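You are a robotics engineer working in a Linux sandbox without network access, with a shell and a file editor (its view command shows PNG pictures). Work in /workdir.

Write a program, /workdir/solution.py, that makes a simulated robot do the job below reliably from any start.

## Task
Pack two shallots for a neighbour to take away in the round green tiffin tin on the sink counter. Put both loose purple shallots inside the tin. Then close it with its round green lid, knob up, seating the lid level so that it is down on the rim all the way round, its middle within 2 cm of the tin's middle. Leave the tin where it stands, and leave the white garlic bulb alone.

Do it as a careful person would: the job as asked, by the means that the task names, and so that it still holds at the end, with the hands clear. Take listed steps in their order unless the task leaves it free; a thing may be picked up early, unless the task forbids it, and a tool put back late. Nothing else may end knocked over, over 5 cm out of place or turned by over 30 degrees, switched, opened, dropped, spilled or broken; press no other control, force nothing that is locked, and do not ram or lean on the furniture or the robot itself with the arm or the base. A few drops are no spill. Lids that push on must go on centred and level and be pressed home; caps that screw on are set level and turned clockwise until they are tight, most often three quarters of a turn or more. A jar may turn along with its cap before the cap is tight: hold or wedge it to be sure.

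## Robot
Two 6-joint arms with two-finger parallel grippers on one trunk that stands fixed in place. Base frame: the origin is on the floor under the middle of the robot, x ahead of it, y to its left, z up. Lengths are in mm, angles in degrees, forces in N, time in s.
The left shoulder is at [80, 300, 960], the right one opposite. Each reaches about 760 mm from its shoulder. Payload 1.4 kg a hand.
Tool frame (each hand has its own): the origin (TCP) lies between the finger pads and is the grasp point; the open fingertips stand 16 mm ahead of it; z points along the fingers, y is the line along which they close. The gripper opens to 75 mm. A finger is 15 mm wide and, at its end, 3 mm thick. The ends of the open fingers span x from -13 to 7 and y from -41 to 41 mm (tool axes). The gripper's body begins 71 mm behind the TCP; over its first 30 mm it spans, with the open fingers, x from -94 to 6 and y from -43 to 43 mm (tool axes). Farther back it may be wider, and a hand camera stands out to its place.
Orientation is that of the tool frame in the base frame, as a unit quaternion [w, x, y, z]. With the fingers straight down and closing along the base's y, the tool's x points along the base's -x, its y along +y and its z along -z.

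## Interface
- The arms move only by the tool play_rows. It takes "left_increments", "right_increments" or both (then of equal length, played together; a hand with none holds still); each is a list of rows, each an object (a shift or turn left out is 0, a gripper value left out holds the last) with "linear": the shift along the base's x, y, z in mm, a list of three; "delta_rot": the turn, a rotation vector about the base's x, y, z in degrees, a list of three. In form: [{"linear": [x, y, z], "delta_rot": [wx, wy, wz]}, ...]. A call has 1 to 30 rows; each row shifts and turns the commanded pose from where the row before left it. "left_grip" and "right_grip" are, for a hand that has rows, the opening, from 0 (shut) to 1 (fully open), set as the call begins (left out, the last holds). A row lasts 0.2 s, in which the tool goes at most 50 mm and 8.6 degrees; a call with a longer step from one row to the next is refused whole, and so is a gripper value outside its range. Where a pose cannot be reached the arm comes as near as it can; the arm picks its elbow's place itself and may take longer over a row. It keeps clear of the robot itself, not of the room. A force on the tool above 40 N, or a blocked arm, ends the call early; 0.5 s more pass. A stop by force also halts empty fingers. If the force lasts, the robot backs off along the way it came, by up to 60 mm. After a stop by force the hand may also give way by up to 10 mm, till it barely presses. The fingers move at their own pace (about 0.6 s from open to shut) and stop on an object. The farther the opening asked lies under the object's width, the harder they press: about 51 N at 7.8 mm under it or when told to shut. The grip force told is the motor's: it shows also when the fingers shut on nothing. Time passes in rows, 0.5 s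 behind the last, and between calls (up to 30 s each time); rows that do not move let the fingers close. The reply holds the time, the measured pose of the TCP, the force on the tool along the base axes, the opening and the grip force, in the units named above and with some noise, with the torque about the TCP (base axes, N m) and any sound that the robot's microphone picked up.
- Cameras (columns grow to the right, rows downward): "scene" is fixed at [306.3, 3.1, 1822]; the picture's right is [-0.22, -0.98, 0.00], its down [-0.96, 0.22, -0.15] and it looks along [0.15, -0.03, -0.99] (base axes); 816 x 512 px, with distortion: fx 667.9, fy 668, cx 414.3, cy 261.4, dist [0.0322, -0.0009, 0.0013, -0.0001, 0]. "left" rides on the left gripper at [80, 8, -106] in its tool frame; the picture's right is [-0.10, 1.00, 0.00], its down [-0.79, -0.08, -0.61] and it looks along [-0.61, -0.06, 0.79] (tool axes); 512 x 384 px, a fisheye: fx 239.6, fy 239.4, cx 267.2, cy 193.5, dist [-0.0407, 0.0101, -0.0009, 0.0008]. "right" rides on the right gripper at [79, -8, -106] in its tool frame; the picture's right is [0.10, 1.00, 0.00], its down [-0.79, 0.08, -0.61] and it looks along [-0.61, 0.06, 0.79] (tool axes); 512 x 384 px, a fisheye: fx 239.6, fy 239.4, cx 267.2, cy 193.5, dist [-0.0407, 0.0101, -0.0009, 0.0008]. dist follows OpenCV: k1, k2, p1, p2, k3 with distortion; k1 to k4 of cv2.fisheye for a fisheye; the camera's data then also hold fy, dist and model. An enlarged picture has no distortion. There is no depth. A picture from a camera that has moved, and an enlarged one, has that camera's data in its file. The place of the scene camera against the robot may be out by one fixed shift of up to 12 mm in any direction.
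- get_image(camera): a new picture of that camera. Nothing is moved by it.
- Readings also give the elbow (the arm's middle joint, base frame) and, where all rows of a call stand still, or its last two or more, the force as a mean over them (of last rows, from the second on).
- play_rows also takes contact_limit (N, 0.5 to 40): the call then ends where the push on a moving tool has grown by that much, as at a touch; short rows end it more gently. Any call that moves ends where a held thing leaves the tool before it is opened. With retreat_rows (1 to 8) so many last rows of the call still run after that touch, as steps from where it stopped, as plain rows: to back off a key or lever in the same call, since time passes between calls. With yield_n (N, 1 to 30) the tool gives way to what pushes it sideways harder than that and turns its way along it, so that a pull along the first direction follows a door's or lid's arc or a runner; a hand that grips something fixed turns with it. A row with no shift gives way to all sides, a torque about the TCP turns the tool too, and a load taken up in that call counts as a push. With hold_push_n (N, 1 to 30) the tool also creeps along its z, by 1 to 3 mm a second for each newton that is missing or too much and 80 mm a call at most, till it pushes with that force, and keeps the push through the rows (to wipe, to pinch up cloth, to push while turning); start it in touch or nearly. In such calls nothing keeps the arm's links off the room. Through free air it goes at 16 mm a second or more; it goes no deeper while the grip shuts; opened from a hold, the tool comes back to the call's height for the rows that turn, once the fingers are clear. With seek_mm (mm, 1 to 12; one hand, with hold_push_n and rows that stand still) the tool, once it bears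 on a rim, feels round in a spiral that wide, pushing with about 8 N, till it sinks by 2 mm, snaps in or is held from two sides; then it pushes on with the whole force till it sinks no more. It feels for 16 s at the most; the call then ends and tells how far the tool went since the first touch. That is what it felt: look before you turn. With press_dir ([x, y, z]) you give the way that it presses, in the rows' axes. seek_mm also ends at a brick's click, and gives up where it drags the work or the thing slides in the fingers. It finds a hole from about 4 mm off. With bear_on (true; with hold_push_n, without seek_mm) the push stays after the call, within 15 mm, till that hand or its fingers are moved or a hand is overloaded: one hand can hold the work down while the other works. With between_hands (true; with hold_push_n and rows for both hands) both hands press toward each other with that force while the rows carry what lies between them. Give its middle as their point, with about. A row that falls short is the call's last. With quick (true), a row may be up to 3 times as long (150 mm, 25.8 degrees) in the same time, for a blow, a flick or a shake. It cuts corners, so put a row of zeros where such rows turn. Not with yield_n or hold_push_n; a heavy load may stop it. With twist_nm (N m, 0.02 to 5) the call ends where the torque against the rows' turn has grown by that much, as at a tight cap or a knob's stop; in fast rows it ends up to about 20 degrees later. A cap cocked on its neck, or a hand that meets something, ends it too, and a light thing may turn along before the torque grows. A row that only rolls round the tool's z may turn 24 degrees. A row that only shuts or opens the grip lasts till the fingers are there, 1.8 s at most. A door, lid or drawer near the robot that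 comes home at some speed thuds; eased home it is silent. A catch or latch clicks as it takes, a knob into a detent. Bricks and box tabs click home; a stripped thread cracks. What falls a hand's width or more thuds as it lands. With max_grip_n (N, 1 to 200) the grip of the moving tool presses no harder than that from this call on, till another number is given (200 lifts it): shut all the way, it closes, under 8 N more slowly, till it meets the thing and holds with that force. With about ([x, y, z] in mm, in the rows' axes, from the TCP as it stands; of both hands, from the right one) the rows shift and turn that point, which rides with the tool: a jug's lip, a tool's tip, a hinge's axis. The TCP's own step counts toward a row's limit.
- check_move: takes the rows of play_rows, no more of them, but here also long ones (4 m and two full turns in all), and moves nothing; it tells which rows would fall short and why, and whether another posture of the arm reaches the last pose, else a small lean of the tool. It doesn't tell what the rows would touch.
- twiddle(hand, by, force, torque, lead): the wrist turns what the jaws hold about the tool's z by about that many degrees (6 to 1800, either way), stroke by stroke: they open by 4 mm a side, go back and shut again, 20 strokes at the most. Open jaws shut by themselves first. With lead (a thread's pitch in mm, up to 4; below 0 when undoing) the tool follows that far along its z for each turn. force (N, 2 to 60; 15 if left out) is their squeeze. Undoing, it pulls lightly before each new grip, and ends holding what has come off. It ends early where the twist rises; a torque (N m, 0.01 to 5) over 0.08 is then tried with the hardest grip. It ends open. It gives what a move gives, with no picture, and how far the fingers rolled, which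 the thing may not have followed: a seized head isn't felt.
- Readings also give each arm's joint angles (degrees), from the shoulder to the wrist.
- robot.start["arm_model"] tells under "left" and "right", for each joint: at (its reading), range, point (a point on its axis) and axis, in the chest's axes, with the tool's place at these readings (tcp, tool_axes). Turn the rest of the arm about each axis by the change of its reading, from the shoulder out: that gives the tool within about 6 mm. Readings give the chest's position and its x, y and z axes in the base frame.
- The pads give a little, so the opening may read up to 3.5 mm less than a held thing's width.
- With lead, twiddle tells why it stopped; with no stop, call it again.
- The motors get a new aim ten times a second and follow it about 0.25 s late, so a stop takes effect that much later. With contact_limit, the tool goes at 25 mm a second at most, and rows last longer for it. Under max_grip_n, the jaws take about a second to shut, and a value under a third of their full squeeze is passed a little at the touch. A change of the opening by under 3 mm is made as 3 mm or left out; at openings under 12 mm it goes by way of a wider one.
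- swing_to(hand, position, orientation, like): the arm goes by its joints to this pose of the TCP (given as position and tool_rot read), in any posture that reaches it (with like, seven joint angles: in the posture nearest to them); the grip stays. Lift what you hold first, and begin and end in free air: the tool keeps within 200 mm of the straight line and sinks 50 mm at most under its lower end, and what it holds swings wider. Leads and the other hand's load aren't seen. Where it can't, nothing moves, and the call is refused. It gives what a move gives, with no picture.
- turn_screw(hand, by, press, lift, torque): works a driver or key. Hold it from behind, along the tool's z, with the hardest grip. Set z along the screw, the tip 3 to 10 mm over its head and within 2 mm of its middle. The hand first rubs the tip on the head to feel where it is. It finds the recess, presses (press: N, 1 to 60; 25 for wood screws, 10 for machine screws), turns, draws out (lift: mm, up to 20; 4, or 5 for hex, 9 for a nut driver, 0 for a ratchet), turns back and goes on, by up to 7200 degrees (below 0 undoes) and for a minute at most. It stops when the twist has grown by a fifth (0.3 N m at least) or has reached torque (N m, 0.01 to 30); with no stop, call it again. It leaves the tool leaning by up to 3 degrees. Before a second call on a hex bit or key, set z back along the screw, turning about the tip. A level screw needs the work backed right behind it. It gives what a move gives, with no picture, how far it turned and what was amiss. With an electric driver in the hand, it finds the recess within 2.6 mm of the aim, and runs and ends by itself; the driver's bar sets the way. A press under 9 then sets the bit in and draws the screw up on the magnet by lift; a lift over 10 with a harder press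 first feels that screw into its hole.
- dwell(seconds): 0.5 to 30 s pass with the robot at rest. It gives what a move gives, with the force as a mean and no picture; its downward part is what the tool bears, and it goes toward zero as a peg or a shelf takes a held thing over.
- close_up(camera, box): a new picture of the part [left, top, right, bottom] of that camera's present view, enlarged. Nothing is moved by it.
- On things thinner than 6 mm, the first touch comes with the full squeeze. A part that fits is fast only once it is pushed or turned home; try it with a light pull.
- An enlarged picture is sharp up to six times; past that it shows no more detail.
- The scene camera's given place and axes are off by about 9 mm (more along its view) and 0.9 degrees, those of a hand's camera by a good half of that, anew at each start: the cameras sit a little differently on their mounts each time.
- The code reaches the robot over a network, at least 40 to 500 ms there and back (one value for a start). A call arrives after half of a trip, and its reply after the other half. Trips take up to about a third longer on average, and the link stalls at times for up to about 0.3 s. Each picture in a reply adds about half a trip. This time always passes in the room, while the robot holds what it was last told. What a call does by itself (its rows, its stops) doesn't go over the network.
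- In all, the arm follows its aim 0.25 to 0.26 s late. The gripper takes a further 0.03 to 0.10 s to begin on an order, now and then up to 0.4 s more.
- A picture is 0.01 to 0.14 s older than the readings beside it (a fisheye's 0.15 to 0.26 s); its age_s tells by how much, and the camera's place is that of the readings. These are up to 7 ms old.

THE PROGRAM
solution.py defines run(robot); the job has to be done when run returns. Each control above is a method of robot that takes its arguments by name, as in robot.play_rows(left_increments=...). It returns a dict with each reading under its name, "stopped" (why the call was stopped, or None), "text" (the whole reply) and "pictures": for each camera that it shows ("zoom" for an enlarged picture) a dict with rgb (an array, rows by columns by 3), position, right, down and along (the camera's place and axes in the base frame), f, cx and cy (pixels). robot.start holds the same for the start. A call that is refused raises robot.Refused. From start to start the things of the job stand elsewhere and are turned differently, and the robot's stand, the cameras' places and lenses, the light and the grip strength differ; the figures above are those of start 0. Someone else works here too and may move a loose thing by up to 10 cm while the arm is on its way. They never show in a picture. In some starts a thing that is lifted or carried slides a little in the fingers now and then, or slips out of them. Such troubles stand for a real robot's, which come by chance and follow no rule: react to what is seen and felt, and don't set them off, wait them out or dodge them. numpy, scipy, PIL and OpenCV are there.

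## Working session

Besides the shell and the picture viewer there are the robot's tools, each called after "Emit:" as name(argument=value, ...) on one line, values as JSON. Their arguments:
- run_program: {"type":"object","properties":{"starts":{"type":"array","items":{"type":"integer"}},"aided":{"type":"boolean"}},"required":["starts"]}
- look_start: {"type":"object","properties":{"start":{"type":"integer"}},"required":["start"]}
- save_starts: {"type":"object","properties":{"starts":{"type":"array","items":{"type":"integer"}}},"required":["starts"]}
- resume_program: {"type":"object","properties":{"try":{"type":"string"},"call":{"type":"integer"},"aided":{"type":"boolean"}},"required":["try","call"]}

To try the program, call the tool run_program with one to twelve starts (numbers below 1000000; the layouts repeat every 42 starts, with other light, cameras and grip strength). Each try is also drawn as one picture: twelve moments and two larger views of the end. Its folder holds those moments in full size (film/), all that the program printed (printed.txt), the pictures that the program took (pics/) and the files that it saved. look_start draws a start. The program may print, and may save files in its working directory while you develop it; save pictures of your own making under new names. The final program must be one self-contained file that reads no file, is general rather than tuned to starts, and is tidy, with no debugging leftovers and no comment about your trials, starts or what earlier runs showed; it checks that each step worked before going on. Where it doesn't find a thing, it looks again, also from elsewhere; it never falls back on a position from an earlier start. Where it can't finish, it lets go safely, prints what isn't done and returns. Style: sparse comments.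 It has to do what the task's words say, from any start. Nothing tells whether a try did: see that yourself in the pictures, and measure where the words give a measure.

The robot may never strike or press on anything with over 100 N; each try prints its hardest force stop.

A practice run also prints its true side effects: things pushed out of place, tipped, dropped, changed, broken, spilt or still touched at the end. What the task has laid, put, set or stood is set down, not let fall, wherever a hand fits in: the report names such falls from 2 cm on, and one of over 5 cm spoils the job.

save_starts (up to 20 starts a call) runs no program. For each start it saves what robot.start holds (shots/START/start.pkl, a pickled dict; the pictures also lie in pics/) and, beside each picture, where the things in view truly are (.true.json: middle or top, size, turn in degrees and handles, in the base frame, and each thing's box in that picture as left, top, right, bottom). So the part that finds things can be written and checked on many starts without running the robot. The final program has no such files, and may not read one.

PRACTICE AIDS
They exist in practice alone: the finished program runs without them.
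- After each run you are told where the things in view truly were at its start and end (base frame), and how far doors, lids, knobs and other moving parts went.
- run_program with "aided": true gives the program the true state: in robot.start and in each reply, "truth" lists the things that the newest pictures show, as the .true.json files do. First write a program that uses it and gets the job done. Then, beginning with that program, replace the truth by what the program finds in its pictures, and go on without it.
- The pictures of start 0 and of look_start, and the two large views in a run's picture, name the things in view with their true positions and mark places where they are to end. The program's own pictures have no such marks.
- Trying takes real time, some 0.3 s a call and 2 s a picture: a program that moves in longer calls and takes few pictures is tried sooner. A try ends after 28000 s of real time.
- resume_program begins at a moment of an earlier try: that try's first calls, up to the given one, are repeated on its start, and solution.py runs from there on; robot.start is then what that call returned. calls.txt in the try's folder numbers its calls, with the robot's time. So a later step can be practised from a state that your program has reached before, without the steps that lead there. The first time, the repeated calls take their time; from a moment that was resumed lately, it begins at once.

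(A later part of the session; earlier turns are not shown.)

```bash
cd /workdir; cat src/c_find.py
```

```text
# ---------------------------------------------------------------- the counter and what stands on it

CELL = 2.
GRID = mesh(np.arange(280, 900, CELL), np.arange(-560, 520, CELL))

# The fittings (near x, near y, height), from the front end of the seam between stone and wood.
WOOD_FRONT = 15.
SINK = (106., -205., 30.)
STOVE = (158., 133., 115.)


def disc_mean(image, outer, inner=0):
    reach = np.arange(-int(outer / CELL), int(outer / CELL) + 1) * CELL
    r = norm(mesh(reach, reach))
    kernel = ((r <= outer) & (r >= inner)).astype(np.float32)
    return cv2.filter2D(np.nan_to_num(image), -1, kernel / kernel.sum())


def summit(score):
    return np.append(GRID[np.unravel_index(np.argmax(score), score.shape)], COUNTER)


def peaks(score, least, apart, most):
    score, places = score.copy(), []
    while len(places) < most and score.max() > least:
        places.append(summit(score))
        score[norm(GRID - places[-1][:2]) < apart] = -np.inf
    return places


def find_corner(view):
    """The front end of the counter's seam, or None."""
    def line(a, b):
        return np.linspace(a, b, 40) + COUNTER * UP

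    def step(name, points, normal, width, full):
        at = corners[:, None] + points
        inner, outer = (sample(view.maps[name], view.project(at + s * width * np.array(normal))) for s in (1, -1))
        return np.nan_to_num(np.clip((inner - outer) / full, -1, 1)).mean(1)

    front = np.vstack([line([0, -400, 0], [0, -10, 0]), line([WOOD_FRONT, 10, 0], [WOOD_FRONT, 300, 0])])
    seam = line([40, 0, 0], [380, 0, 0])
    sink = line([SINK[0], SINK[1] - 250, SINK[2]], [SINK[0], SINK[1] - 5, SINK[2]])
    corner = np.array([450., 50., 0.])
    for reach, cell, width in ((175, 5, 5.), (24, 1.5, 2.5)):
        corners = corner + mesh(*[np.arange(-reach, reach + 1., cell)] * 2, [0.]).reshape(-1, 3)
        score = step('light', sink, (1, 0, 0), width, .5)
        for w in (width, 30):
            score += step('warm', seam, (0, 1, 0), w + 1, .25) + step('light', front, (1, 0, 0), w, 1.)
        corner = corners[np.argmax(score)]
    return corner + COUNTER * UP if score.max() > 1.8 else None


def knob_contrast(view, lid):
    points, tangents = outline(SHAPES['lid'][1], view.eye - lid.p)
    uv, normals = view.across(points + lid.p, tangents)
    normals *= np.sign(np.sum(normals * (uv - uv.mean(0))))
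    at = mesh(*[np.arange(-4., 5)] * 2).reshape(-1, 1, 2) + uv
    detail = view.maps['light'] - cv2.GaussianBlur(view.maps['light'], (0, 0), 2.5)
    inner, outer = (sample(detail, at + s * normals) for s in (-1.5, 1.5))
    return np.nan_to_num(np.clip((inner - outer) / .1, -1, 1)).mean(1).max()


def find_green(view):
    """Round green things as (as a tin, as a lid, likeness to a lid): a lid shows a knob, a tin deep shade."""
    found = []
    low, middle, high = (view.from_above('green', GRID, COUNTER + z) for z in (7, 30, 57))
    as_tin, as_lid = disc_mean(np.minimum(low, high), 64), disc_mean(low, LID_RADIUS)
    for p in peaks(disc_mean(middle, 62), .4, 100, 4):
        astray = (norm(GRID - p[:2]) / 300) ** 2
        tin, tin_match = fit_alone(view, Thing('tin', summit(as_tin - 5 * astray)))
        lid, lid_match = fit_alone(view, Thing('lid', summit(as_lid - 5 * astray)))
        if max(tin_match, lid_match) > .25 and all(tin.away(other[0]) > 80 for other in found):
            inside = tin.p + TIN_HEIGHT * UP + np.arange(15, 50., 5)[:, None, None] * level(np.arange(0, 360, 15.))
            shade = np.nanstd(sample(view.maps['light'], view.project(inside)))
            found.append((tin, lid, knob_contrast(view, lid) + .3 * (lid_match - tin_match) - .6 * min(shade, .6) - .05))
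    return sorted(found[:2], key=lambda item: item[2])


def find_lid_by(view, tin):
    """Roughly where a lid lies that may overlap the tin."""
    view.maps['other green'] = green = np.minimum(view.maps['green'], .6) - .3
    edge = view.project(tin.place(outline(SHAPES['tin'][0], view.eye - tin.p)[0]))
    cv2.fillConvexPoly(green, edge.round().astype(np.int32), 0)
    score = disc_mean(view.from_above('other green', GRID, COUNTER + SEAT[2]), LID_RADIUS)
    return Thing('lid', summit(score - norm(GRID - tin.p[:2]) / 4000))


def find_shallots(view):
    """Purple balls, the likeliest first."""
    image = view.from_above('purple', GRID, COUNTER + SHALLOT_MIDDLE)
    fits = [fit_alone(view, Thing('shallot', p), 8., (8, 5, 3))
            for p in peaks(disc_mean(image, 14) - .5 * disc_mean(image, 44, 34), .25, 29, 5)]
    found = []
    for shallot, match in sorted(fits, key=lambda item: -item[1]):
        if match > .25 and all(shallot.away(other) > 25 for other in found):
            found.append(shallot)
    return found


def find_garlic(view, scene):
    """A pale ball that is brighter than its shadow nearly all round, or None."""
    z = COUNTER + 21
    light = cv2.GaussianBlur(view.from_above('light', GRID, z), (0, 0), .7)
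    cells = mesh(*map(np.arange, light.shape))[..., ::-1]
    score = 0
    for direction in level(np.arange(0, 360, 15.))[:, :2] / CELL:
        inner, outer = (sample(light, cells + r * direction) for r in (19, 28))
        score += np.nan_to_num(np.clip((inner - outer) / .25, -1, 1)) / 24
    tint = disc_mean(view.from_above('green', GRID, z) + view.from_above('purple', GRID, z), 30)
    score[(tint > .05) | (scene.inland(GRID) < 45) | (light < np.nanmedian(light))] = 0
    return next((Thing('garlic', p) for p in peaks(score, .55, 50, 1)), None)


def outside(a, b):
    """Signed distance to the corner region where both a and b are below zero."""
    return np.hypot(np.maximum(a, 0), np.maximum(b, 0)) + np.minimum(np.maximum(a, b), 0)


class Scene:
    # Upright cylinders (radius, height, rounding of the top edge) that the hands keep away from.
    BULK = {'tin': [(TIN_OUTER, TIN_HEIGHT, 0)],
            'lid': [(68, 10, 0), (53, 20, 8), (30, 25, 4), (20, 57, 5)],
            'shallot': [(16, 31, 14), (5, 41, 4)],
            'garlic': [(27, 48, 22)]}
    LEEWAY = {'shallot': 3, 'lid': 10}

    def __init__(self, corner=None):
        self.corner, self.tin, self.lid, self.garlic = corner, None, None, None
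        self.loose, self.packed = [], []

    def remove(self, thing):
        self.lid = None if thing is self.lid else self.lid
        self.loose = [other for other in self.loose if other is not thing]

    def landmarks(self):
        return [t for t in (self.tin, self.lid, *self.loose) if t is not None]

    def inland(self, points):
        """How far points lie within the free part of the counter top."""
        x, y = points[..., 0] - self.corner[0], points[..., 1] - self.corner[1]
        return np.min([x - WOOD_FRONT * (y > 0), 430 - x, outside(SINK[0] - x, y - SINK[1]),
                       outside(STOVE[0] - x, STOVE[1] - y)], 0)

    def in_sight(self, eye):
        """The landmarks that neither the sink nor the stove hides."""
        return [t for t in self.landmarks() if np.min(self.gaps(np.linspace(eye, t.p + 25 * UP, 30)[:-2])[1][:2]) > 8]

    def gaps(self, points, target=None):
        """Distances from points to the counter top, the sink, the stove and each thing; as the target, the tin is a pit."""
        x, y, z = np.moveaxis(points - self.corner.astype(points.dtype), -1, 0)
        floor = outside(-15 - x, z)
        stove = np.minimum(outside(outside(STOVE[0] - x, STOVE[1] - y), z - STOVE[2]),
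                           outside(outside(STOVE[0] + 40 - x, STOVE[1] + 40 - y), z - STOVE[2] - 40))
        dials = outside(outside(STOVE[0] - 32 - x, STOVE[1] + 120 - y), z - STOVE[2] + 15)
        gaps = [outside(outside(SINK[0] - x, y - SINK[1]), z - SINK[2]), np.minimum(stove, dials)]
        for thing in (*self.landmarks(), *self.packed, self.garlic):
            if thing is not None:
                x, y, h = np.moveaxis((points - thing.p.astype(points.dtype)) @ thing.R.astype(points.dtype), -1, 0)
                r = np.hypot(x, y)
                if thing is target is self.tin:
                    gaps.append(outside(TIN_INNER - r, h - TIN_HEIGHT))
                    floor = floor - TIN_FLOOR
                else:
                    gap = np.min([outside(r - a + c, h - b + c) - c for a, b, c in self.BULK[thing.kind]], 0)
                    gaps.append(gap + (self.LEEWAY[thing.kind] if thing is target else 6 * (thing in self.packed)))
        return floor, gaps
```

```bash
cd /workdir; cat src/d_arm.py src/e_plan.py
```

```text
# ---------------------------------------------------------------- arms

UPPER_ARM, FOREARM, WRIST, HAND_LENGTH, HAND_OFFSET = 264., np.hypot(245, 60), 74., 166.3, 44.
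BEND = np.degrees(np.arctan2(60, 245))
# Joints: heading, shoulder, elbow, wrist pitch, wrist yaw, roll.
LOWEST = np.array([-100., -70., BEND + 9, -86., -84., -115.])
HIGHEST = np.array([100., 115., 172., 86., 84., 115.])
FRICTION = np.array([.15, .7, .6, .28, .28, .33])
LID_SAG = np.array([0, .25, .35, .55, 0, 0])


def raised(flat, angle):
    a = np.radians(angle)[..., None]
    return np.cos(a) * flat + np.sin(a) * UP


def finger_points():
    """Points all over the shut fingers, the two fingers by turns."""
    rows = []
    for z in (16, 10, 4, -3, -10, -17, -24, -31, -38, -45, -52, -60):
        back = np.interp(-z, [-16, 0, 15, 33, 45], [-12, -23, -38, -61, -95])
        inner = .054 * (17 - z)
        outer = inner + np.interp(-z, [-16, 5, 25, 42, 56], [3.5, 5.5, 11, 17.5, 22])
        for x, y in ((6, inner), (6, outer), (back, inner), (back, outer), ((6 + back) / 2, outer if z < 0 else inner)):
            rows += [(x, y, z), (x, -y, z)]
    return np.array(rows)


FINGERS = finger_points()
# The rest of the left hand and its camera, as spheres: x, y, z, radius.
BODY = np.array([(x, y, -69, 10) for x in (-2, -86) for y in np.linspace(-36, 36, 5)]
                + [(-44, 0, -100, 34), (-44, 0, -130, 34), (-85, 0, -85, 24)]
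                + [(x, .1 * x, -110, 9) for x in np.linspace(-10, 70, 8)] + [(88, 8.8, -116.5, 18)])


def crowding(gap, wanted):
    return np.maximum(1 - gap / wanted, 0) ** 2


def minimise(cost, low, high, seed=None, count=1200):
    """Random search that narrows in on its best samples."""
    rng = np.random.default_rng(0)
    low, high = np.array(low, float), np.array(high, float)
    x = rng.uniform(low, high, (count, len(low)))
    if seed is not None:
        x[:20] = seed
    for spread in (.2, .14, .1, .07, .05, .03, .02, .01):
        best = x[np.argsort(cost(x))[:20]]
        x = best[rng.integers(20, size=count // 4)]
        x = np.vstack([best, np.clip(x + spread * (high - low) * rng.normal(size=x.shape), low, high)])
    return x[np.argmin(cost(x))]


class Arm:
    """Poses are in the frame of the scene; `shift` and `twist` tell how far the hand is from its readings."""

    def __init__(self, robot, name):
        self.robot, self.name, self.side = robot, name, 1 if name == 'left' else -1
        self.reply = robot.start
        self.base = np.array(robot.start['chest position']) + [60, 300 * self.side, 0]
        self.aim, self.aim_lost = self.reading(), False
        self.lead = np.stack([-FRICTION, FRICTION])
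        self.rising, self.sag = np.zeros(6, int), 0
        self.shift, self.twist, self.looked_from = np.zeros(3), np.zeros(3), None
        self.approach, self.carry, self.misses = None, None, 0
        eye, axes = camera_pose(robot.start['pictures'][name])
        self.given_mount = self.mount = (eye - self.aim[0]) @ self.aim[1], self.aim[1].T @ axes
        self.body = BODY * [1, self.side, 1, 1]
        self.home = self.inverse(self.base + 280 * level(35 * self.side) + 50 * UP, tool_frame(35 * self.side, 25))[0]

    def forward(self, q):
        """Tool pose as the motors would read it, and spheres along the wrist and forearm."""
        heading, shoulder, elbow, pitch, yaw, roll = np.moveaxis(q, -1, 0)
        out, slope = level(heading), shoulder + elbow - 90
        at_elbow = self.base + 20 * out + UPPER_ARM * raised(out, 90 - shoulder)
        at_wrist = at_elbow + FOREARM * raised(out, BEND - slope)
        at_hand = at_wrist + WRIST * raised(out, -slope - pitch)
        R = tool_frame(heading, 90 - slope - pitch) @ Rotation.from_euler(
            'XZ', np.stack([-yaw, roll], -1), degrees=True).as_matrix()
        links = [at_hand, at_hand + 45 * raised(out, 90 - slope - pitch), at_wrist, .75 * at_wrist + .25 * at_elbow]
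        return at_hand + HAND_LENGTH * R[..., 2] + HAND_OFFSET * R[..., 0], R, np.stack(links, -2)

    def inverse(self, p, R):
        """Joints for a read pose, and what is to spare in reach (mm) or joint range."""
        at_hand = p - HAND_LENGTH * R[..., 2] - HAND_OFFSET * R[..., 0] - self.base
        heading = bearing(at_hand)
        out, z = level(heading), R[..., 2]
        yaw = np.degrees(np.arcsin(np.clip(dot(z, level(heading + 90)), -1, 1)))
        dip = np.degrees(np.arctan2(-z[..., 2], dot(z, out)))
        under = -raised(out, 90 - dip)
        roll = np.degrees(np.arctan2(dot(R[..., 0], np.cross(z, under)), dot(R[..., 0], under)))
        at_wrist = at_hand - WRIST * raised(out, -dip) - 20 * out
        span = norm(at_wrist)
        inner = np.clip((UPPER_ARM ** 2 + span ** 2 - FOREARM ** 2) / (2 * UPPER_ARM * span), -1, 1)
        rise = np.degrees(np.arctan2(at_wrist[..., 2], dot(at_wrist, out)) + np.arccos(inner))
        fore = at_wrist - UPPER_ARM * raised(out, rise)
        slope = BEND - np.degrees(np.arctan2(fore[..., 2], dot(fore, out)))
        q = np.stack([heading, 90 - rise, slope + rise, dip - slope, yaw, roll], -1)
        room = np.minimum(np.delete(q - LOWEST, 2, -1).min(-1), (HIGHEST - q).min(-1))
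        return np.clip(q, LOWEST, HIGHEST), np.minimum(UPPER_ARM + FOREARM - 2 - span, 2 * room)

    def joints_for(self, p, R):
        return self.inverse(p - self.shift, R @ turn(-self.twist))

    def true(self, p, R):
        return p + self.shift, R @ turn(self.twist)

    def reading(self):
        R = Rotation.from_quat(np.roll(self.reply[self.name + '_tool_rot'], -1)).as_matrix()
        return np.array(self.reply[self.name + '_position'], float), R

    def pose(self):
        return self.true(*self.reading())

    def strayed(self):
        """How far the hand has gone and turned since it last looked."""
        p, R = self.reading()
        return norm(p - self.looked_from[0]) + 4 * norm(turn_vector(R @ self.looked_from[1].T))

    def joints(self):
        return self.inverse(*self.reading())[0]

    def width(self):
        return self.reply[self.name + '_grip_width']

    def fingers(self, opening):
        return FINGERS + np.multiply.outer(opening / 2, np.sign(FINGERS) * [0, 1, 0])

    def risk(self, scene, q, opening, load=None, target=None, wanted=18.):
        """For rows of joints: a cost that grows as the arm nears things, and its least gap."""
        p, R, links = self.forward(q)
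        p, R = self.true(p, R)

        def nearest(points, radii, target=None):
            floor, gaps = scene.gaps(points.astype(np.float32), target)
            return (floor - radii).min(1), np.array([(gap - radii).min(1) for gap in gaps])

        def placed(points):
            return p[:, None] + points @ R.swapaxes(1, 2)

        tips, gaps = nearest(placed(self.fingers(opening)), 0, target)
        floor, others = nearest(np.hstack([placed(self.body[:, :3]), links + self.shift]), [*self.body[:, 3], 36, 40, 48, 48])
        floor, gaps = np.minimum(floor, tips + 4.5), np.minimum(gaps, others)
        if load is not None:
            gaps = np.minimum(gaps, nearest(placed(load[:, :3]), load[:, 3], target)[1])
        return 10 * crowding(gaps, wanted).sum(0) + 6 * crowding(floor, wanted / 3), np.minimum(gaps.min(0), floor)

    def picture(self):
        return self.robot.get_image(camera=self.name)['pictures'][self.name]

    def view(self):
        """A new picture, with the camera in the tool frame."""
        view = View(self.picture(), self.mount)
        fingers = self.fingers(np.array(self.width()))
        screens = [fingers[::2], fingers[1::2]]
        if self.carry and self.carry.kind == 'shallot':
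            screens.append(self.carry.plan.held + 25 * unit(mesh(*[[-1., 0, 1]] * 3).reshape(-1, 3)))
        view.hidden = [cv2.convexHull(view.project(points).astype(np.float32))[:, 0] for points in screens]
        return view

    def view_of_scene(self):
        view, (p, R) = self.view(), self.pose()
        view.eye, view.axes = p + R @ view.eye, R @ view.axes
        return view

    def play(self, rows, **options):
        for k in range(0, len(rows), 30):
            self.reply = self.robot.play_rows(**{self.name + '_increments': rows[k:k + 30]}, **options)
            if self.reply['stopped'] or 'out of reach' in self.reply['text']:
                self.aim, self.aim_lost = self.reading(), True
                raise Retry(f"the {self.name} arm stopped: {self.reply['stopped'] or 'out of reach'}")

    def grip(self, opening, force=None):
        options = {} if force is None else {'max_grip_n': force}
        self.play([{}] * (4 if opening else 8), **{self.name + '_grip': opening / OPEN}, **options)

    def open(self, opening):
        if abs(opening - self.width()) > 3:
            self.grip(opening)

    def follow(self, path, step):
        """Run along a dense path of joints, aiming ahead of each joint by its friction."""
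        p, R, _ = self.forward(path)
        turned = norm(turn_vector(R[1:] @ R[:-1].swapaxes(1, 2)))
        effort = np.append(0, np.cumsum(np.maximum(norm(np.diff(p, axis=0)) / step, turned / 5.5) + 1e-6))
        t = np.linspace(0, 1, int(1.4 * effort[-1]) + 3)[1:]
        rows, passed = [], path[0]
        for at in effort[-1] * t * t * (3 - 2 * t):
            q = np.array([np.interp(at, effort, column) for column in path.T])
            moved = np.abs(q - passed) > .06
            self.rising = np.where(moved, q > passed, self.rising)
            passed = np.where(moved, q, passed)
            self.order = np.clip(q + self.lead[self.rising, range(6)] - self.sag, LOWEST - 1, HIGHEST + 1)
            p, R, _ = self.forward(self.order)
            shift, spin = p - self.aim[0], turn_vector(R @ self.aim[1].T)
            n = int(max(norm(shift) / 49, norm(spin) / 8.4)) + 1
            rows += [{'linear': (shift / n).tolist(), 'delta_rot': (spin / n).tolist()}] * n
            self.aim = p, R
        self.play(rows + [{}])

    def glide(self, p, R, step=12., within=None):
        """Go in a straight line; with `within`, then creep on till the readings are that close."""
        for _ in range(4 if within else 1):
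            p0, R0 = self.pose()
            t = np.linspace(0, 1, 30)[:, None]
            path = self.joints_for(p0 + t * (p - p0), turn(t * turn_vector(R @ R0.T)) @ R0)[0]
            self.follow(path, step)
            if within:
                worked = np.flatnonzero(np.abs(path[-1] - path[0]) > .08)
                lag = np.clip(self.order + self.sag - self.joints(), -2.5 * FRICTION, 2.5 * FRICTION)
                self.lead[self.rising[worked], worked] = lag[worked]
                if norm((self.pose()[0] - p) * [1, 1, .6]) < within:
                    break

    def travel(self, scene, goal, load=None, step=30.):
        """Go by the joints to a goal, by a detour where the direct way comes near things."""
        start, opening = self.joints(), np.array(max(self.width(), 30.))

        def via(x):
            p, R, _ = self.forward(start + (goal - start) * x[:, [0, 1, 1, 1, 1, 1]])
            return self.inverse(p + x[:, 2:3] * UP - x[:, 3:4] * level(bearing(p - self.base)), R)[0]

        def paths(x, count):
            t, middle = np.linspace(0, 1, count)[:, None, None], via(x)
            return np.concatenate([start + t * (middle - start), (middle + t * (goal - middle))[1:]])

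        def cost(x):
            q = paths(x, 9)
            risk = self.risk(scene, q.reshape(-1, 6), opening, load, wanted=30.)[0].reshape(q.shape[:2])
            strides = norm(np.diff(self.forward(q.reshape(-1, 6))[0].reshape(*q.shape[:2], 3), axis=0))
            return np.sum((strides + 5) * (1 + risk[1:] + risk[:-1]), 0) + 60 * norm(x[:, :2] - .5) + .3 * x[:, 2]

        x = np.array([.5, .5, 0, 0])
        if scene.corner is not None and self.risk(scene, paths(x[None], 12)[:, 0], opening, load, wanted=30.)[0].max() > .3:
            x = minimise(cost, [0, 0, 0, 0], [1, 1, 120, 140], x, 160)
        self.follow(paths(x[None], 40)[:, 0], step)

    def back_out(self):
        """Leave by the way of the present approach."""
        plan = self.approach
        if plan is not None:
            if self.pose()[0][2] < plan.near[2] - 5:
                self.glide(plan.near, plan.R)
            self.glide(plan.top, plan.R, 15)
            self.approach = None

    def park(self, scene):
        if norm(self.joints() - self.home) > 4:
            self.travel(scene, self.home)
        if self.aim_lost:
            p, R, _ = self.forward(self.home)
            self.reply = self.robot.swing_to(hand=self.name, position=p.tolist(), like=self.reply[self.name + '_joint angles'],
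                                             orientation=np.roll(Rotation.from_matrix(R).as_quat(), 1).tolist())
            self.aim, self.aim_lost = (p, R), False


# ---------------------------------------------------------------- choosing how to hold the hand

class Approach:
    """The hand comes from `top` to `near` to `end`, all with turn R. `held` is the thing in the tool frame."""

    def __init__(self, arm, x, end, near, top, R, opening, held, cost, gap):
        self.arm, self.x, self.end, self.near, self.top, self.R = arm, x, end, near, top, R
        self.opening, self.held, self.cost, self.gap = float(opening), held, float(cost), float(gap)

    def start(self):
        return self.arm.joints_for(self.top, self.R)[0]


def choose(arm, scene, layout, low, high, rise, load=None, target=None, like=None):
    """The best approach among layout(x) = (point, R, held, opening, dislike), if possible close to `like`.

    Two more variables draw the top of the approach back and aside.
    """
    low, high = np.append(low, [0, -60]), np.append(high, [80, 60])

    def weigh(x):
        point, R, held, opening, cost = layout(x)
        end = point - (R @ held[..., None])[..., 0]
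        heading = bearing(end - arm.base)
        way = rise * UP - x[:, -2:-1] * level(heading)
        near, top = end + .45 * way, end + way + x[:, -1:] * level(heading + 90)
        risks, gaps, spares = [], [], []
        for p in (end, end + .12 * way, end + .27 * way, near, (near + top) / 2, top):
            q, spare = arm.joints_for(p, R)
            risk, gap = arm.risk(scene, q, opening, load, target)
            risks.append(risk), gaps.append(gap), spares.append(spare)
        spare = np.min(spares, 0)
        cost = cost + (np.max(risks, 0) + .5 * risks[-1] + 4 * crowding(spare, 10.) + 5 * np.maximum(1 - spare, 0)
                       + (norm(x[:, -2:]) / 80) ** 2)
        if target is not scene.tin:
            sight = np.linspace(near + R @ arm.mount[0], point, 12)[:9]
            cost += np.clip(1 - np.min(scene.gaps(sight)[1], (0, 1)) / 5, 0, 2)
        return end, near, top, R, opening, np.broadcast_to(held, end.shape), cost, np.minimum(np.min(gaps, 0), 3 * spare)

    def total(x):
        return weigh(x)[6] + (0 if like is None else 10 * norm((x - like.x) / np.maximum(high - low, 1)))

    x = minimise(total, low, high, None if like is None else like.x, 1400 if like is None else 400)
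    return Approach(arm, x, *(np.array(v[0]) for v in weigh(x[None])))


def posture(arm, point, x):
    """x starts with heading (from straight out), lean and roll."""
    R = tool_frame(bearing(point - arm.base) + x[:, 0], x[:, 1], x[:, 2])
    return R, .7 * (x[:, 0] / 40) ** 2 + .5 * ((x[:, 1] - 25) / 35) ** 2 + (x[:, 2] / 35) ** 2


def plan_shallot_pick(arm, scene, shallot, like=None):
    def layout(x):
        point = shallot.p + SHALLOT_MIDDLE * UP
        R, dislike = posture(arm, point, x)
        held = np.array([-3., 0, 5]) + x[:, 3:4] * [7, 0, 8]
        return point, R, held, x[:, 4], dislike + 8 * x[:, 3] ** 2

    return choose(arm, scene, layout, [-60, -10, -70, 0, 46], [60, 62, 70, 1, OPEN], 80., target=shallot, like=like)


def shallot_load(held):
    return np.array([[*held, SHALLOT_RADIUS - 4]])


def plan_shallot_drop(arm, scene, held, foot, spread, like=None):
    """Set a held shallot down within `spread` of `foot`, near the edge of that to leave room."""
    def layout(x):
        point = foot + SHALLOT_RADIUS * UP + x[:, 3:6] * [spread, spread, 1]
        R, dislike = posture(arm, point, x)
        off = norm(x[:, 3:5])
        dislike += 2 * (x[:, 5] / 10) ** 2 + 100 * np.maximum(off - 1, 0) + (0 if scene.packed else 4 * crowding(off, .9))
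        return point, R, held, np.full(len(x), 46.), dislike

    return choose(arm, scene, layout, [-55, -10, -40, -1, -1, 0], [55, 62, 40, 1, 1, 13], 80.,
                  shallot_load(held), scene.tin, like)


def plan_lid_pick(arm, scene, lid, leans, like=None, target=None):
    def layout(x):
        point = lid.place(KNOB_HEIGHT * UP)
        R, dislike = posture(arm, point, x)
        askew = turn(np.degrees(np.cross(UP, lid.R[:, 2])))
        return point, askew @ R, np.array([-5., 0, 1]), np.full(len(x), OPEN), dislike

    return choose(arm, scene, layout, [-55, leans[0], 0], [55, leans[1], 0], 70., target=target or lid, like=like)


def plan_lid_drop(arm, scene, lid, foot, like=None):
    """Set down, level, a lid that is given in the tool frame."""
    up = lid.R[:, 2]
    ahead = unit(np.cross([0, 1, 0], up))
    flat = np.stack([ahead, np.cross(up, ahead), up])

    def layout(x):
        R = turn(np.outer(bearing(foot - arm.base) + x[:, 0], UP)) @ flat
        return foot, R, lid.p, np.full(len(x), OPEN), .7 * (x[:, 0] / 40) ** 2

    return choose(arm, scene, layout, [-55], [55], 50., like=like)


def lid_load(lid):
    rim = np.vstack([62 * level(np.arange(0, 360, 22.5)), [0, 0, 0]]) + LID_PLUG * UP
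    return np.column_stack([lid.place(rim), np.full(len(rim), 6.)])


def free_spot(scene, arms, radius):
    """A place on the counter with room all round, as near as may be to both arms."""
    points = np.dstack([GRID, np.full(GRID.shape[:2], COUNTER + 8)])[::4, ::4].reshape(-1, 3)
    room = np.min([scene.inland(points) + 15, *scene.gaps(points)[1], norm((points - scene.tin.p)[:, :2]) - TIN_OUTER], 0)
    far = np.max([norm(points - arm.base) for arm in arms], 0)
    return points[np.argmax(np.minimum(room - radius, 30) + .2 * np.minimum(room - radius, 60) - .15 * far)] - 8 * UP
```

```bash
cd /workdir; cat src/f_job.py; cat dev/build.sh dev/debug.py dev/brief.sh
```

```text
# ---------------------------------------------------------------- the job

SQUEEZE = {'shallot': 18., 'lid': 45.}
WIDTHS = {'shallot': (22., 44.), 'lid': (KNOB_WIDTH - 6, KNOB_WIDTH + 4)}
LID_LEANS = (42., 62.)

# What a hand holds, and what it takes to set it back.
Carry = namedtuple('Carry', 'kind plan load shift twist')


def rim_gap(lid, tin):
    """The widest gap between a lid and the tin's rim."""
    return lid.p[2] - tin.p[2] - SEAT[2] + TIN_INNER * np.sin(np.radians(lid.tilt()))


class Job:
    def __init__(self, robot):
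        self.robot, self.scene = robot, Scene()
        self.arms = [Arm(robot, 'left'), Arm(robot, 'right')]
        self.doubted, self.put_in = set(), []
        self.filled = self.lid_handled = False

    # -- looking

    def get_ready(self):
        for arm in self.arms:
            p, R = arm.pose()
            arm.glide(p + 70 * UP, R, 20)
            pictures = [self.robot.start['pictures'][arm.name], arm.picture()]
            arm.follow(np.linspace(arm.joints(), arm.home, 40), 30)
            arm.mount = true_mount(pictures + [arm.picture()], arm.given_mount)
        return True

    def lookout(self, arm, point, short, height=170., lean=32.):
        """Hold the hand high up, so far short of a point."""
        for other in self.arms:
            if other is not arm:
                other.park(self.scene)
        heading = bearing(point - arm.base)
        radius = np.clip(norm((point - arm.base)[:2]) - short, 300, 470 + 5 * (lean - 32))
        p = np.append((arm.base + radius * level(heading))[:2], COUNTER + height)
        arm.travel(self.scene, arm.joints_for(p, tool_frame(heading, lean))[0])

    def views(self):
        """Pictures of the counter: from above, then from the hands at several places."""
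        yield View(self.robot.get_image(camera='scene')['pictures']['scene'])
        for own_side in (False, True):
            for arm in self.arms:
                tin = self.scene.tin
                if own_side:
                    self.lookout(arm, arm.base + 600 * level(-10 * arm.side), 200)
                else:
                    self.lookout(arm, np.array([560., 0, COUNTER]) if tin is None else tin.p, 10)
                yield arm.view_of_scene()

    def gather(self, view, last_tin):
        """Add what the view shows and the scene lacks."""
        scene = self.scene
        if scene.corner is None:
            scene.corner = find_corner(view)
            if scene.corner is None:
                return
        if scene.tin is None or scene.lid is None:
            greens = [item for item in find_green(view) if scene.inland(item[0].p) > -60]
            if self.lid_handled and (len(greens) < 2 or greens[0][0].away(greens[1][1]) < 150):
                scene.tin, scene.lid = last_tin, find_lid_by(view, last_tin)
            for k, (tin, lid, likeness) in enumerate(greens):
                if k == 1 if len(greens) == 2 else likeness > 0:
                    scene.lid = scene.lid or lid
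                else:
                    scene.tin = scene.tin or tin
        for shallot in find_shallots(view):
            inside = scene.tin is not None and shallot.away(scene.tin) < TIN_INNER
            known = scene.packed if inside else scene.loose
            apart = 25 if view.data.get('model') != 'fisheye' else 28 if inside else 60
            if scene.inland(shallot.p) > -10 and all(shallot.away(other) > apart for other in known):
                known.append(shallot)
        scene.garlic = scene.garlic or find_garlic(view, scene)

    def survey(self):
        """Look the counter over anew, till the tin, the lid and both shallots are found."""
        for arm in self.arms:
            arm.park(self.scene)
        last = self.scene
        self.scene = scene = Scene(last.corner)
        for view in self.views():
            self.gather(view, last.tin)
            if scene.tin and scene.lid and (self.filled or len(scene.loose + scene.packed) >= 2):
                break
        if not (scene.tin and scene.lid):
            self.scene = last
            raise Retry('the tin or its lid is not found')
        del scene.loose[max(2 - min(len(scene.packed), len(self.put_in)), 0):]
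        if len(scene.loose) + len(self.put_in) == 2:
            unseen = sorted(self.put_in, key=lambda a: min((a.away(b) for b in scene.packed), default=0))
            scene.packed += unseen[len(scene.packed):]
        if self.lid_handled:
            self.inspect_lid()
        for arm in self.arms:
            if arm.looked_from is None:
                self.lookout(arm, scene.tin.p, 200)
                self.look(arm, scene.tin)

    def match(self, arm, view, things, held=None):
        """Fit the hand's error and the things' places to a picture from the hand."""
        p, R = arm.reading()
        way = None if arm.looked_from is None else arm.strayed()
        sigma = [16.] * 3 + [4.] * 3 if way is None else [min(1.5 + .03 * way, 7)] * 3 + [min(.5 + .005 * way, 1.5)] * 3
        sigma = np.concatenate([sigma] + [t.doubt for t in things])

        def model(x):
            hand = arm.true(p + x[:3], R)[0], R @ turn(arm.twist + x[3:6])
            return [t.changed(c).seen_from(*hand) for t, c in zip(things, x[6:].reshape(-1, 6))]

        others = model(0 * sigma)
        if held is None:
            x, shown, matched = fit(view, model, sigma, (20, 14, 10, 6, 4, 3, 3),
                                    rough_shift(view, others, 64 if way is None else 32))
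        else:
            x, _, matched = fit(view, lambda x: [held.changed(x)] + others, LOOSE_LID, (24, 16, 10, 6, 4, 3, 3))
            if matched[0] < .3:
                raise Retry('the lid is not seen in the hand')
            held.change(x)
            x, shown, matched = fit(view, lambda x: model(x) + [held], sigma, (16, 10, 6, 4, 3, 3))
        return x, np.abs(x / sigma).max(), shown, matched

    def look(self, arm, needed=None, held=None):
        """Correct the hand's error and the things' places, or find that something has been moved."""
        p, R = arm.pose()
        things = self.scene.in_sight(p + R @ arm.mount[0])
        x, surprise, shown, matched = self.match(arm, arm.view(), things, held)
        for thing, share, match in zip(things, shown, matched):
            if share > .3 and match < .3 and (thing is needed or thing.kind not in self.doubted):
                self.doubted.add(thing.kind)
                arm.looked_from = None
                raise Retry(f'the {thing.kind} is not where it was')
        if surprise > 5:
            arm.looked_from = None
            raise Retry('something has moved')
        arm.shift, arm.twist, arm.looked_from = arm.shift + x[:3], arm.twist + x[3:6], arm.reading()
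        for thing, change in zip(things, x[6:].reshape(-1, 6)):
            thing.change(change)

    def inspect_lid(self):
        """From close by, try the ways in which the lid may have come to rest: on the tin, flat, or propped up."""
        scene = self.scene
        spot = scene.lid.p * [1, 1, 0] + COUNTER * UP
        arm = min(self.arms, key=lambda arm: norm(spot - arm.base))
        self.lookout(arm, spot, 95, 140, 42)
        guesses = [Thing('lid', scene.tin.p + SEAT), Thing('lid', spot + SEAT)]
        if scene.lid.away(scene.tin) > 25:
            guesses += [Thing('lid', spot)] + [
                Thing('lid', spot + LID_RADIUS * np.sin(np.radians(tilt)) * UP, turn(tilt * level(heading)))
                for tilt in (15, 30) for heading in range(0, 360, 60)]
        view, best = arm.view(), 0
        for lid in guesses:
            lid.doubt = [12, 12, 8, 7, 7, .1]
            x, _, shown, matched = self.match(arm, view, [scene.tin, lid])
            if matched[1] * np.dot(shown, matched) > best:
                best, scene.lid = matched[1] * np.dot(shown, matched), lid
                lid.change(x[12:])
        scene.lid.doubt = LOOSE_LID
        self.look(arm, scene.lid)

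    def lid_seated(self):
        """Look at the seam from nearly level."""
        lid, tin = self.scene.lid, self.scene.tin
        if lid.away(tin) > 10 or abs(rim_gap(lid, tin)) > 12:
            return False
        arm = min(self.arms, key=lambda arm: norm(tin.p - arm.base))
        self.lookout(arm, tin.p, 25, 130, 66)
        self.look(arm, lid)
        return lid.away(tin) < 6 and rim_gap(lid, tin) < 3.2

    # -- handling

    def come_down(self, plan, thing, replan):
        """Bring the open hand round a thing, looking twice on the way."""
        arm = plan.arm
        for other in self.arms:
            if other is not arm:
                other.park(self.scene)
        arm.travel(self.scene, plan.start())
        self.look(arm, thing)
        plan = arm.approach = replan(plan)
        arm.open(plan.opening)
        if norm(arm.pose()[0] - plan.top) > 12:
            arm.glide(plan.top, plan.R)
        arm.glide(plan.near, plan.R, within=3)
        self.look(arm, thing)
        plan = arm.approach = replan(plan)
        if plan.gap < -12:
            arm.misses += 1
            raise Retry(f'no room to take the {thing.kind}')
        arm.open(plan.opening)
        arm.glide(.7 * plan.near + .3 * plan.end, plan.R, 8, within=3)
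        arm.glide(plan.end, plan.R, 8, within=2)
        return plan

    def take(self, plan, thing, replan):
        """Grip a thing and lift it; returns the approach that was used and the thing in the tool frame."""
        plan = self.come_down(plan, thing, replan)
        arm = plan.arm
        arm.grip(0, SQUEEZE[thing.kind])
        gripped = thing.seen_from(*arm.pose())
        if not WIDTHS[thing.kind][0] < arm.width() < WIDTHS[thing.kind][1]:
            arm.open(plan.opening)
            arm.misses += 1
            raise Retry(f'missed the {thing.kind}')
        load = shallot_load(plan.held) if thing.kind == 'shallot' else lid_load(gripped)
        arm.carry = Carry(thing.kind, plan, load, arm.shift, arm.twist)
        self.scene.remove(thing)
        if thing.kind == 'lid':
            self.lid_handled, arm.sag = True, LID_SAG
        arm.back_out()
        self.check_hold(arm)
        return plan, gripped

    def check_hold(self, arm):
        kind = arm.carry.kind
        if not WIDTHS[kind][0] < arm.width() < WIDTHS[kind][1]:
            raise Retry(f'the {kind} has slipped')

    def let_go(self, plan):
        plan.arm.carry, plan.arm.sag = None, 0
        plan.arm.open(plan.opening)
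        plan.arm.back_out()

    def set_down(self, plan):
        arm = plan.arm
        arm.approach = plan
        arm.glide(plan.top, plan.R, within=4)
        arm.glide(plan.near, plan.R, 10, within=3)
        arm.glide(plan.end, plan.R, 8)
        self.check_hold(arm)
        self.let_go(plan)

    def clear_hands(self):
        """Rise clear of the things; what a hand still holds is set back where it stood."""
        for arm in self.arms:
            arm.back_out()
            if arm.carry and arm.width() > 12:
                _, plan, load, arm.shift, arm.twist = arm.carry
                arm.travel(self.scene, plan.start(), load, 18)
                arm.approach = plan
                arm.glide(plan.near, plan.R, 10, within=3)
                arm.glide(plan.end, plan.R, 8)
                self.let_go(plan)
            arm.carry, arm.sag = None, 0
            arm.open(OPEN)

    def pack_shallot(self):
        scene = self.scene

        def plan_drop(arm, held, like=None):
            return plan_shallot_drop(arm, scene, held, scene.tin.p + TIN_FLOOR * UP, 42, like)

        drops = {arm: plan_drop(arm, np.array([0., 0, 8])) for arm in self.arms}
        picks = [min((plan_shallot_pick(arm, scene, shallot) for arm in self.arms),
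                     key=lambda plan: plan.cost + min(drops[plan.arm].cost, 40) + 3 * plan.arm.misses)
                 for shallot in scene.loose]
        plan, shallot = max(zip(picks, scene.loose), key=lambda item: drops[item[0].arm].cost)
        plan, _ = self.take(plan, shallot, lambda like: plan_shallot_pick(plan.arm, scene, shallot, like))
        arm, held = plan.arm, plan.held
        drop = plan_drop(arm, held)
        if drop.gap < min(2, max(other.gap for other in drops.values()) - 4):
            drop = plan_shallot_drop(arm, scene, held, free_spot(scene, self.arms, 45), 0)
            arm.travel(scene, drop.start(), shallot_load(held), 20)
            return self.set_down(drop)
        arm.travel(scene, drop.start(), shallot_load(held), 20)
        self.check_hold(arm)
        self.look(arm, scene.tin)
        drop = plan_drop(arm, held, drop)
        self.set_down(drop)
        self.put_in.append(Thing('shallot', np.append((drop.end + drop.R @ held)[:2], COUNTER)))

    def put_lid_on(self):
        scene, lid = self.scene, self.scene.lid
        options = []
        for arm in self.arms:
            over_tin = plan_lid_pick(arm, scene, Thing('lid', scene.tin.p + SEAT), LID_LEANS, target=lid)
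            leans = over_tin.x[1], LID_LEANS[1]
            plan = plan_lid_pick(arm, scene, lid, leans)
            options.append((plan.cost + min(over_tin.cost, 40) + 3 * arm.misses, plan, leans))
        _, plan, leans = min(options, key=lambda option: option[0])
        arm = plan.arm
        _, held = self.take(plan, lid, lambda like: plan_lid_pick(arm, scene, lid, leans, like))
        self.look(arm, held=held)
        drop = plan_lid_drop(arm, scene, held, scene.tin.p + SEAT)
        if drop.gap < -15:
            drop = plan_lid_drop(arm, scene, held, free_spot(scene, self.arms, LID_RADIUS))
            arm.travel(scene, drop.start(), lid_load(held), 18)
            return self.set_down(drop)
        arm.travel(scene, drop.start(), lid_load(held), 18)
        self.let_go(self.lower_lid(drop, held))

    def lower_lid(self, drop, held):
        """Centre and level the lid just over the tin by sight, and let it down till it sits on the rim."""
        arm, tin = drop.arm, self.scene.tin

        def measure():
            self.check_hold(arm)
            self.look(arm, tin, held)
            p, R = arm.pose()
            arm.approach = plan_lid_drop(arm, self.scene, held, tin.p + SEAT, drop)
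            return Thing('lid', p + R @ held.p, R @ held.R)

        def lower(height, within=None):
            arm.glide(arm.approach.end + height * UP, arm.approach.R, 6, within)

        measure()
        lower(28, 2.5)
        for _ in range(3):
            arm.sag = LID_SAG
            lower(18, 2.5)
            measure()
            for _ in range(3):
                lower(9.5, 1.3)
                lid = measure()
                if lid.away(tin) < 1.5 and lid.tilt() < 2:
                    break
            lower(0)
            arm.sag = 0
            lower(-2)
            lid = measure()
            if lid.away(tin) < 4.5 and rim_gap(lid, tin) < 2.8:
                break
        return arm.approach

    # -- the steps

    def fill(self):
        self.survey()
        self.filled = len(self.scene.packed) >= 2 and not self.scene.loose
        if not self.filled:
            if not self.scene.loose:
                raise Retry('a shallot is not found')
            self.pack_shallot()
        return self.filled

    def close(self):
        self.survey()
        if self.lid_seated():
            return True
        self.put_lid_on()
        return False

    def withdraw(self):
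        for arm in self.arms:
            arm.park(self.scene)
        return True

    def persist(self, step, tries):
        for _ in range(tries):
            try:
                self.clear_hands()
                if step():
                    return True
            except Retry as problem:
                print(f'Trying again: {problem}.')
        return False

    def run(self):
        if not (self.persist(self.get_ready, 2) and self.persist(self.fill, 10)):
            print('Not done: the shallots are not both in the tin, and the lid is not on.')
        elif not self.persist(self.close, 7):
            print('Not done: the lid is not seen to be seated.')
        else:
            print('Done: both shallots are in the tin and the lid is seated.')
        self.persist(self.withdraw, 3)


def run(robot):
    Job(robot).run()
#!/bin/sh
# build.sh [debug]
cd /workdir; cat src/*.py > solution.py; [ "$1" = debug ] && cat dev/debug.py >> solution.py; python3 -c "import ast;ast.parse(open('/workdir/solution.py').read())"; wc -l solution.py


# ---- dev logging
import pickle, time, traceback
np.set_printoptions(suppress=True, linewidth=220, precision=1)
_LOG = open('dbg.txt', 'w'); _N = [0]; _LAST = {}; _SAVE = []
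def _log(*a):
    print(*[round(float(v), 1) if isinstance(v, (float, np.floating)) else v for v in a], file=_LOG, flush=True)
def _wrap(cls, name, after, before=None):
    f = getattr(cls, name) if cls else globals()[name]
    def g(*a, **k):
        if before: before(*a, **k)
        try: r = f(*a, **k)
        except Retry as e:
            _log('   !!', name, e); after(e, *a, **k); raise
        after(r, *a, **k); return r
    if cls: setattr(cls, name, g)
    else: globals()[name] = g
def _fit(r, view, model, sigma, *a, **k): _LAST.setdefault('fits', []).append((view, model(r[0]), r, sigma))
_wrap(None, 'fit', _fit)
def _draw(view, things, name):
    k = 2 if view.rgb.shape[1] < 600 else 1
    o = cv2.resize((255 * (view.data['rgb'] / 255.) ** .7).astype(np.uint8), None, fx=k, fy=k, interpolation=cv2.INTER_CUBIC)
    for t, (_, uv, n, _) in zip(things, silhouettes(view, things)):
        at, ok = colour_edges(view, COLOURS[t.kind], uv, n, 3)
        for u, a, g in zip(uv, at, ok):
            cv2.circle(o, tuple(((u + .5) * k).astype(int).tolist()), 1, (255, 255, 0) if g and norm(a - u) < 1.5 else (255, 0, 0), -1)
    for f in view.hidden: cv2.polylines(o, [((f + .5) * k).astype(np.int32)], True, (0, 200, 255), 1)
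    _N[0] += 1; cv2.imwrite(f'v{_N[0]:02d}_{name}.jpg', o[..., ::-1]); return _N[0]
def _truth(rep):
    return [(t['name'][-7:], t['centre'], t.get('tilt')) for t in rep.get('truth', []) if 'centre' in t and t['name'][:4] in ('shal', 'tiff', 'garl')]
def _look(r, job, arm, needed=None, held=None):
    view, things, (x, shown, matched), sigma = _LAST['fits'][-1]
    n = _draw(view, things, arm.name)
    _log(f'look v{n}', arm.name, 'dx', x[:3], 'dr', x[3:6], 'z', np.abs(x / sigma).max(), '-> shift', arm.shift, 'twist', arm.twist,
         ' '.join(f'{t.kind}:{s:.2f}/{m:.2f}' for t, s, m in zip(things, shown, matched)), 'th', x[6:].reshape(-1, 6)[:, :2].round(1).tolist() if len(x) > 6 else '')
    if held is not None:
        p, R = arm.pose(); l = Thing('lid', p + R @ held.p, R @ held.R)
        _log('   held', held.p, 'moved', _LAST['fits'][0][2][0], 'lid-tin', l.p - job.scene.tin.p, 'tilt', l.tilt(), 'gap', rim_gap(l, job.scene.tin))
    elif job.lid_handled and job.scene.lid is not None: l = job.scene.lid; _log('   LID-tin', l.p - job.scene.tin.p, 'tilt', l.tilt(), 'gap', rim_gap(l, job.scene.tin))
    if _truth(_LAST['rep']): _log('   truth', _truth(_LAST['rep']))
def _match0(job, arm, view, things, held=None):
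    if job.lid_handled:
        _SAVE.append(dict(pic=view.data, mount=arm.mount, hidden=view.hidden, reading=arm.reading(), shift=arm.shift, twist=arm.twist, looked=arm.looked_from, side=arm.name,
                          things=[(t.kind, t.p.copy(), t.R.copy(), t.doubt) for t in things], held=None if held is None else (held.p.copy(), held.R.copy()), truth=_LAST['rep'].get('truth'), n=_N[0] + 1))
_wrap(Job, 'match', lambda *a, **k: None, _match0)
_wrap(Job, 'look', _look, lambda *a, **k: _LAST.update(fits=[]))
def _gather(r, job, view, *a):
    s = job.scene; n = _draw(view, s.landmarks(), 'gather')
    _log(f'gather v{n} corner', s.corner, *[(t.kind, t.p.round().astype(int).tolist()) for t in s.landmarks() + [s.garlic] if t], 'packed', [t.p[:2].round().tolist() for t in s.packed])
    if _truth(_LAST['rep']): _log('   truth', _truth(_LAST['rep']))
_wrap(Job, 'gather', _gather)
def _choose(r, arm, *a, **k): _log('  plan', arm.name, 'cost', r.cost, 'gap', r.gap, r.x, 'end', r.end)
_wrap(None, 'choose', _choose)
def _glide(r, arm, p, R, *a, **k):
    q, S = arm.pose(); _log('  glide t', arm.reply['t'], 'to', p, 'err', q - p, turn_vector(S @ R.T), 'F', arm.reply[arm.name + '_wrist_force'], 'w', arm.width(), k.get('within', ''), 'calls', _LAST['calls'])
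_MOVES = []
_wrap(Arm, 'follow', lambda r, arm, path, step: _MOVES.append(dict(arm=arm.name, path=path[::max(1, len(path) // 10)], goal=path[-1], step=step, order=arm.order, rising=arm.rising.copy(), sag=arm.sag, q=arm.joints(), carry=arm.carry and arm.carry.kind, t=arm.reply['t'])))
_wrap(Arm, 'glide', _glide, lambda *a, **k: _LAST.update(calls=0))
def _travel(r, arm, scene, goal, *a, **k): _log('  travel', arm.name, 't', arm.reply['t'], 'at', arm.pose()[0], 'dq', arm.joints() - goal, 'w', arm.width())
_wrap(Arm, 'travel', _travel)
_wrap(Arm, 'grip', lambda r, arm, *a, **k: _log('  grip', a, 'w', arm.width(), arm.reply[arm.name + '_grip_force'], 'at', arm.pose()[0], 'F', arm.reply[arm.name + '_wrist_force']))
_wrap(None, 'true_mount', lambda r, p, m: _log('mount', r[0] - m[0], turn_vector(r[1] @ m[1].T)))
for _n in ('fill', 'close', 'clear_hands'): _wrap(Job, _n, lambda r, *a, _n=_n: _log('==', _n, r) if _n != 'clear_hands' else None)
class _Spy:
    def __init__(s, r): s.r, s.start, s.Refused = r, r.start, r.Refused
    def __getattr__(s, n):
        def f(**k):
            t0 = time.time(); rep = getattr(s.r, n)(**k); _LAST['calls'] = _LAST.get('calls', 0) + 1
            if rep.get('pictures'): _LAST['rep'] = rep
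            _LAST['real'] = _LAST.get('real', 0) + time.time() - t0
            extra = [l for l in rep['text'].split('\n') if not l.startswith(('t:', 'left_', 'right_', 'chest')) and 'joints allow' not in l]
            if extra and n != 'get_image': _log('    text', ' | '.join(extra)[:400])
            return rep
        return f
_run = run
def run(robot):
    t0 = time.time()
    try: _run(_Spy(robot))
    except Exception:
        _log(traceback.format_exc()); print(traceback.format_exc()[-500:])
    _log('real', time.time() - t0, 'in calls', _LAST['real'], 'cpu', time.process_time())

    pickle.dump(_SAVE, open('looks.pkl', 'wb'))
    pickle.dump(_MOVES, open('moves.pkl', 'wb'))
#!/bin/sh
grep -E "^(look|gather|==|   !!|   held|   LID|    text|  grip \(0|Trace|real|[A-Za-z]*Error)" $1/dbg.txt | sed -E 's/ +/ /g; s/ th \[.*//; s/ moved \[[^]]*\]//' | cut -c1-${2:-200}
```

```bash
cd /workdir; sh dev/build.sh debug; mkdir -p bak/c4; cp src/*.py bak/c4/; cat dev/lidlog.py
```

```text
1361 solution.py
import re,sys,ast,numpy as np
np.set_printoptions(suppress=True,precision=1)
for d in sys.argv[1:]:
    L=open(d+'/dbg.txt').read().split('\n'); print('##',d)
    for k,l in enumerate(L):
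        if l.startswith(('   held','   LID')):
            v=np.array(re.search(r'(?:lid|LID)-tin \[([^\]]*)\]',l).group(1).split(),float); tilt,gap=map(float,re.search(r'tilt (\S+) gap (\S+)',l).groups())
            o=''
            if L[k+1].startswith('   truth'):
                T={n:(np.array(c),t) for n,c,t in ast.literal_eval(L[k+1][9:])}
                if 'fin lid' in T and 'fin tin' in T:
                    tv=T['fin lid'][0]-T['fin tin'][0]+[0,0,1.5]; o=f'true {tv} tilt {T["fin lid"][1]} err {v-tv}'
            if v[2]<66 or 'LID' in l: print(L[k-1].split()[1],l.split()[0],v,tilt,'gap',gap,o,re.findall(r'(?:tin|lid):\S+',L[k-1]))
        elif l.startswith(('   !!','== close')): print(l[:90])
```

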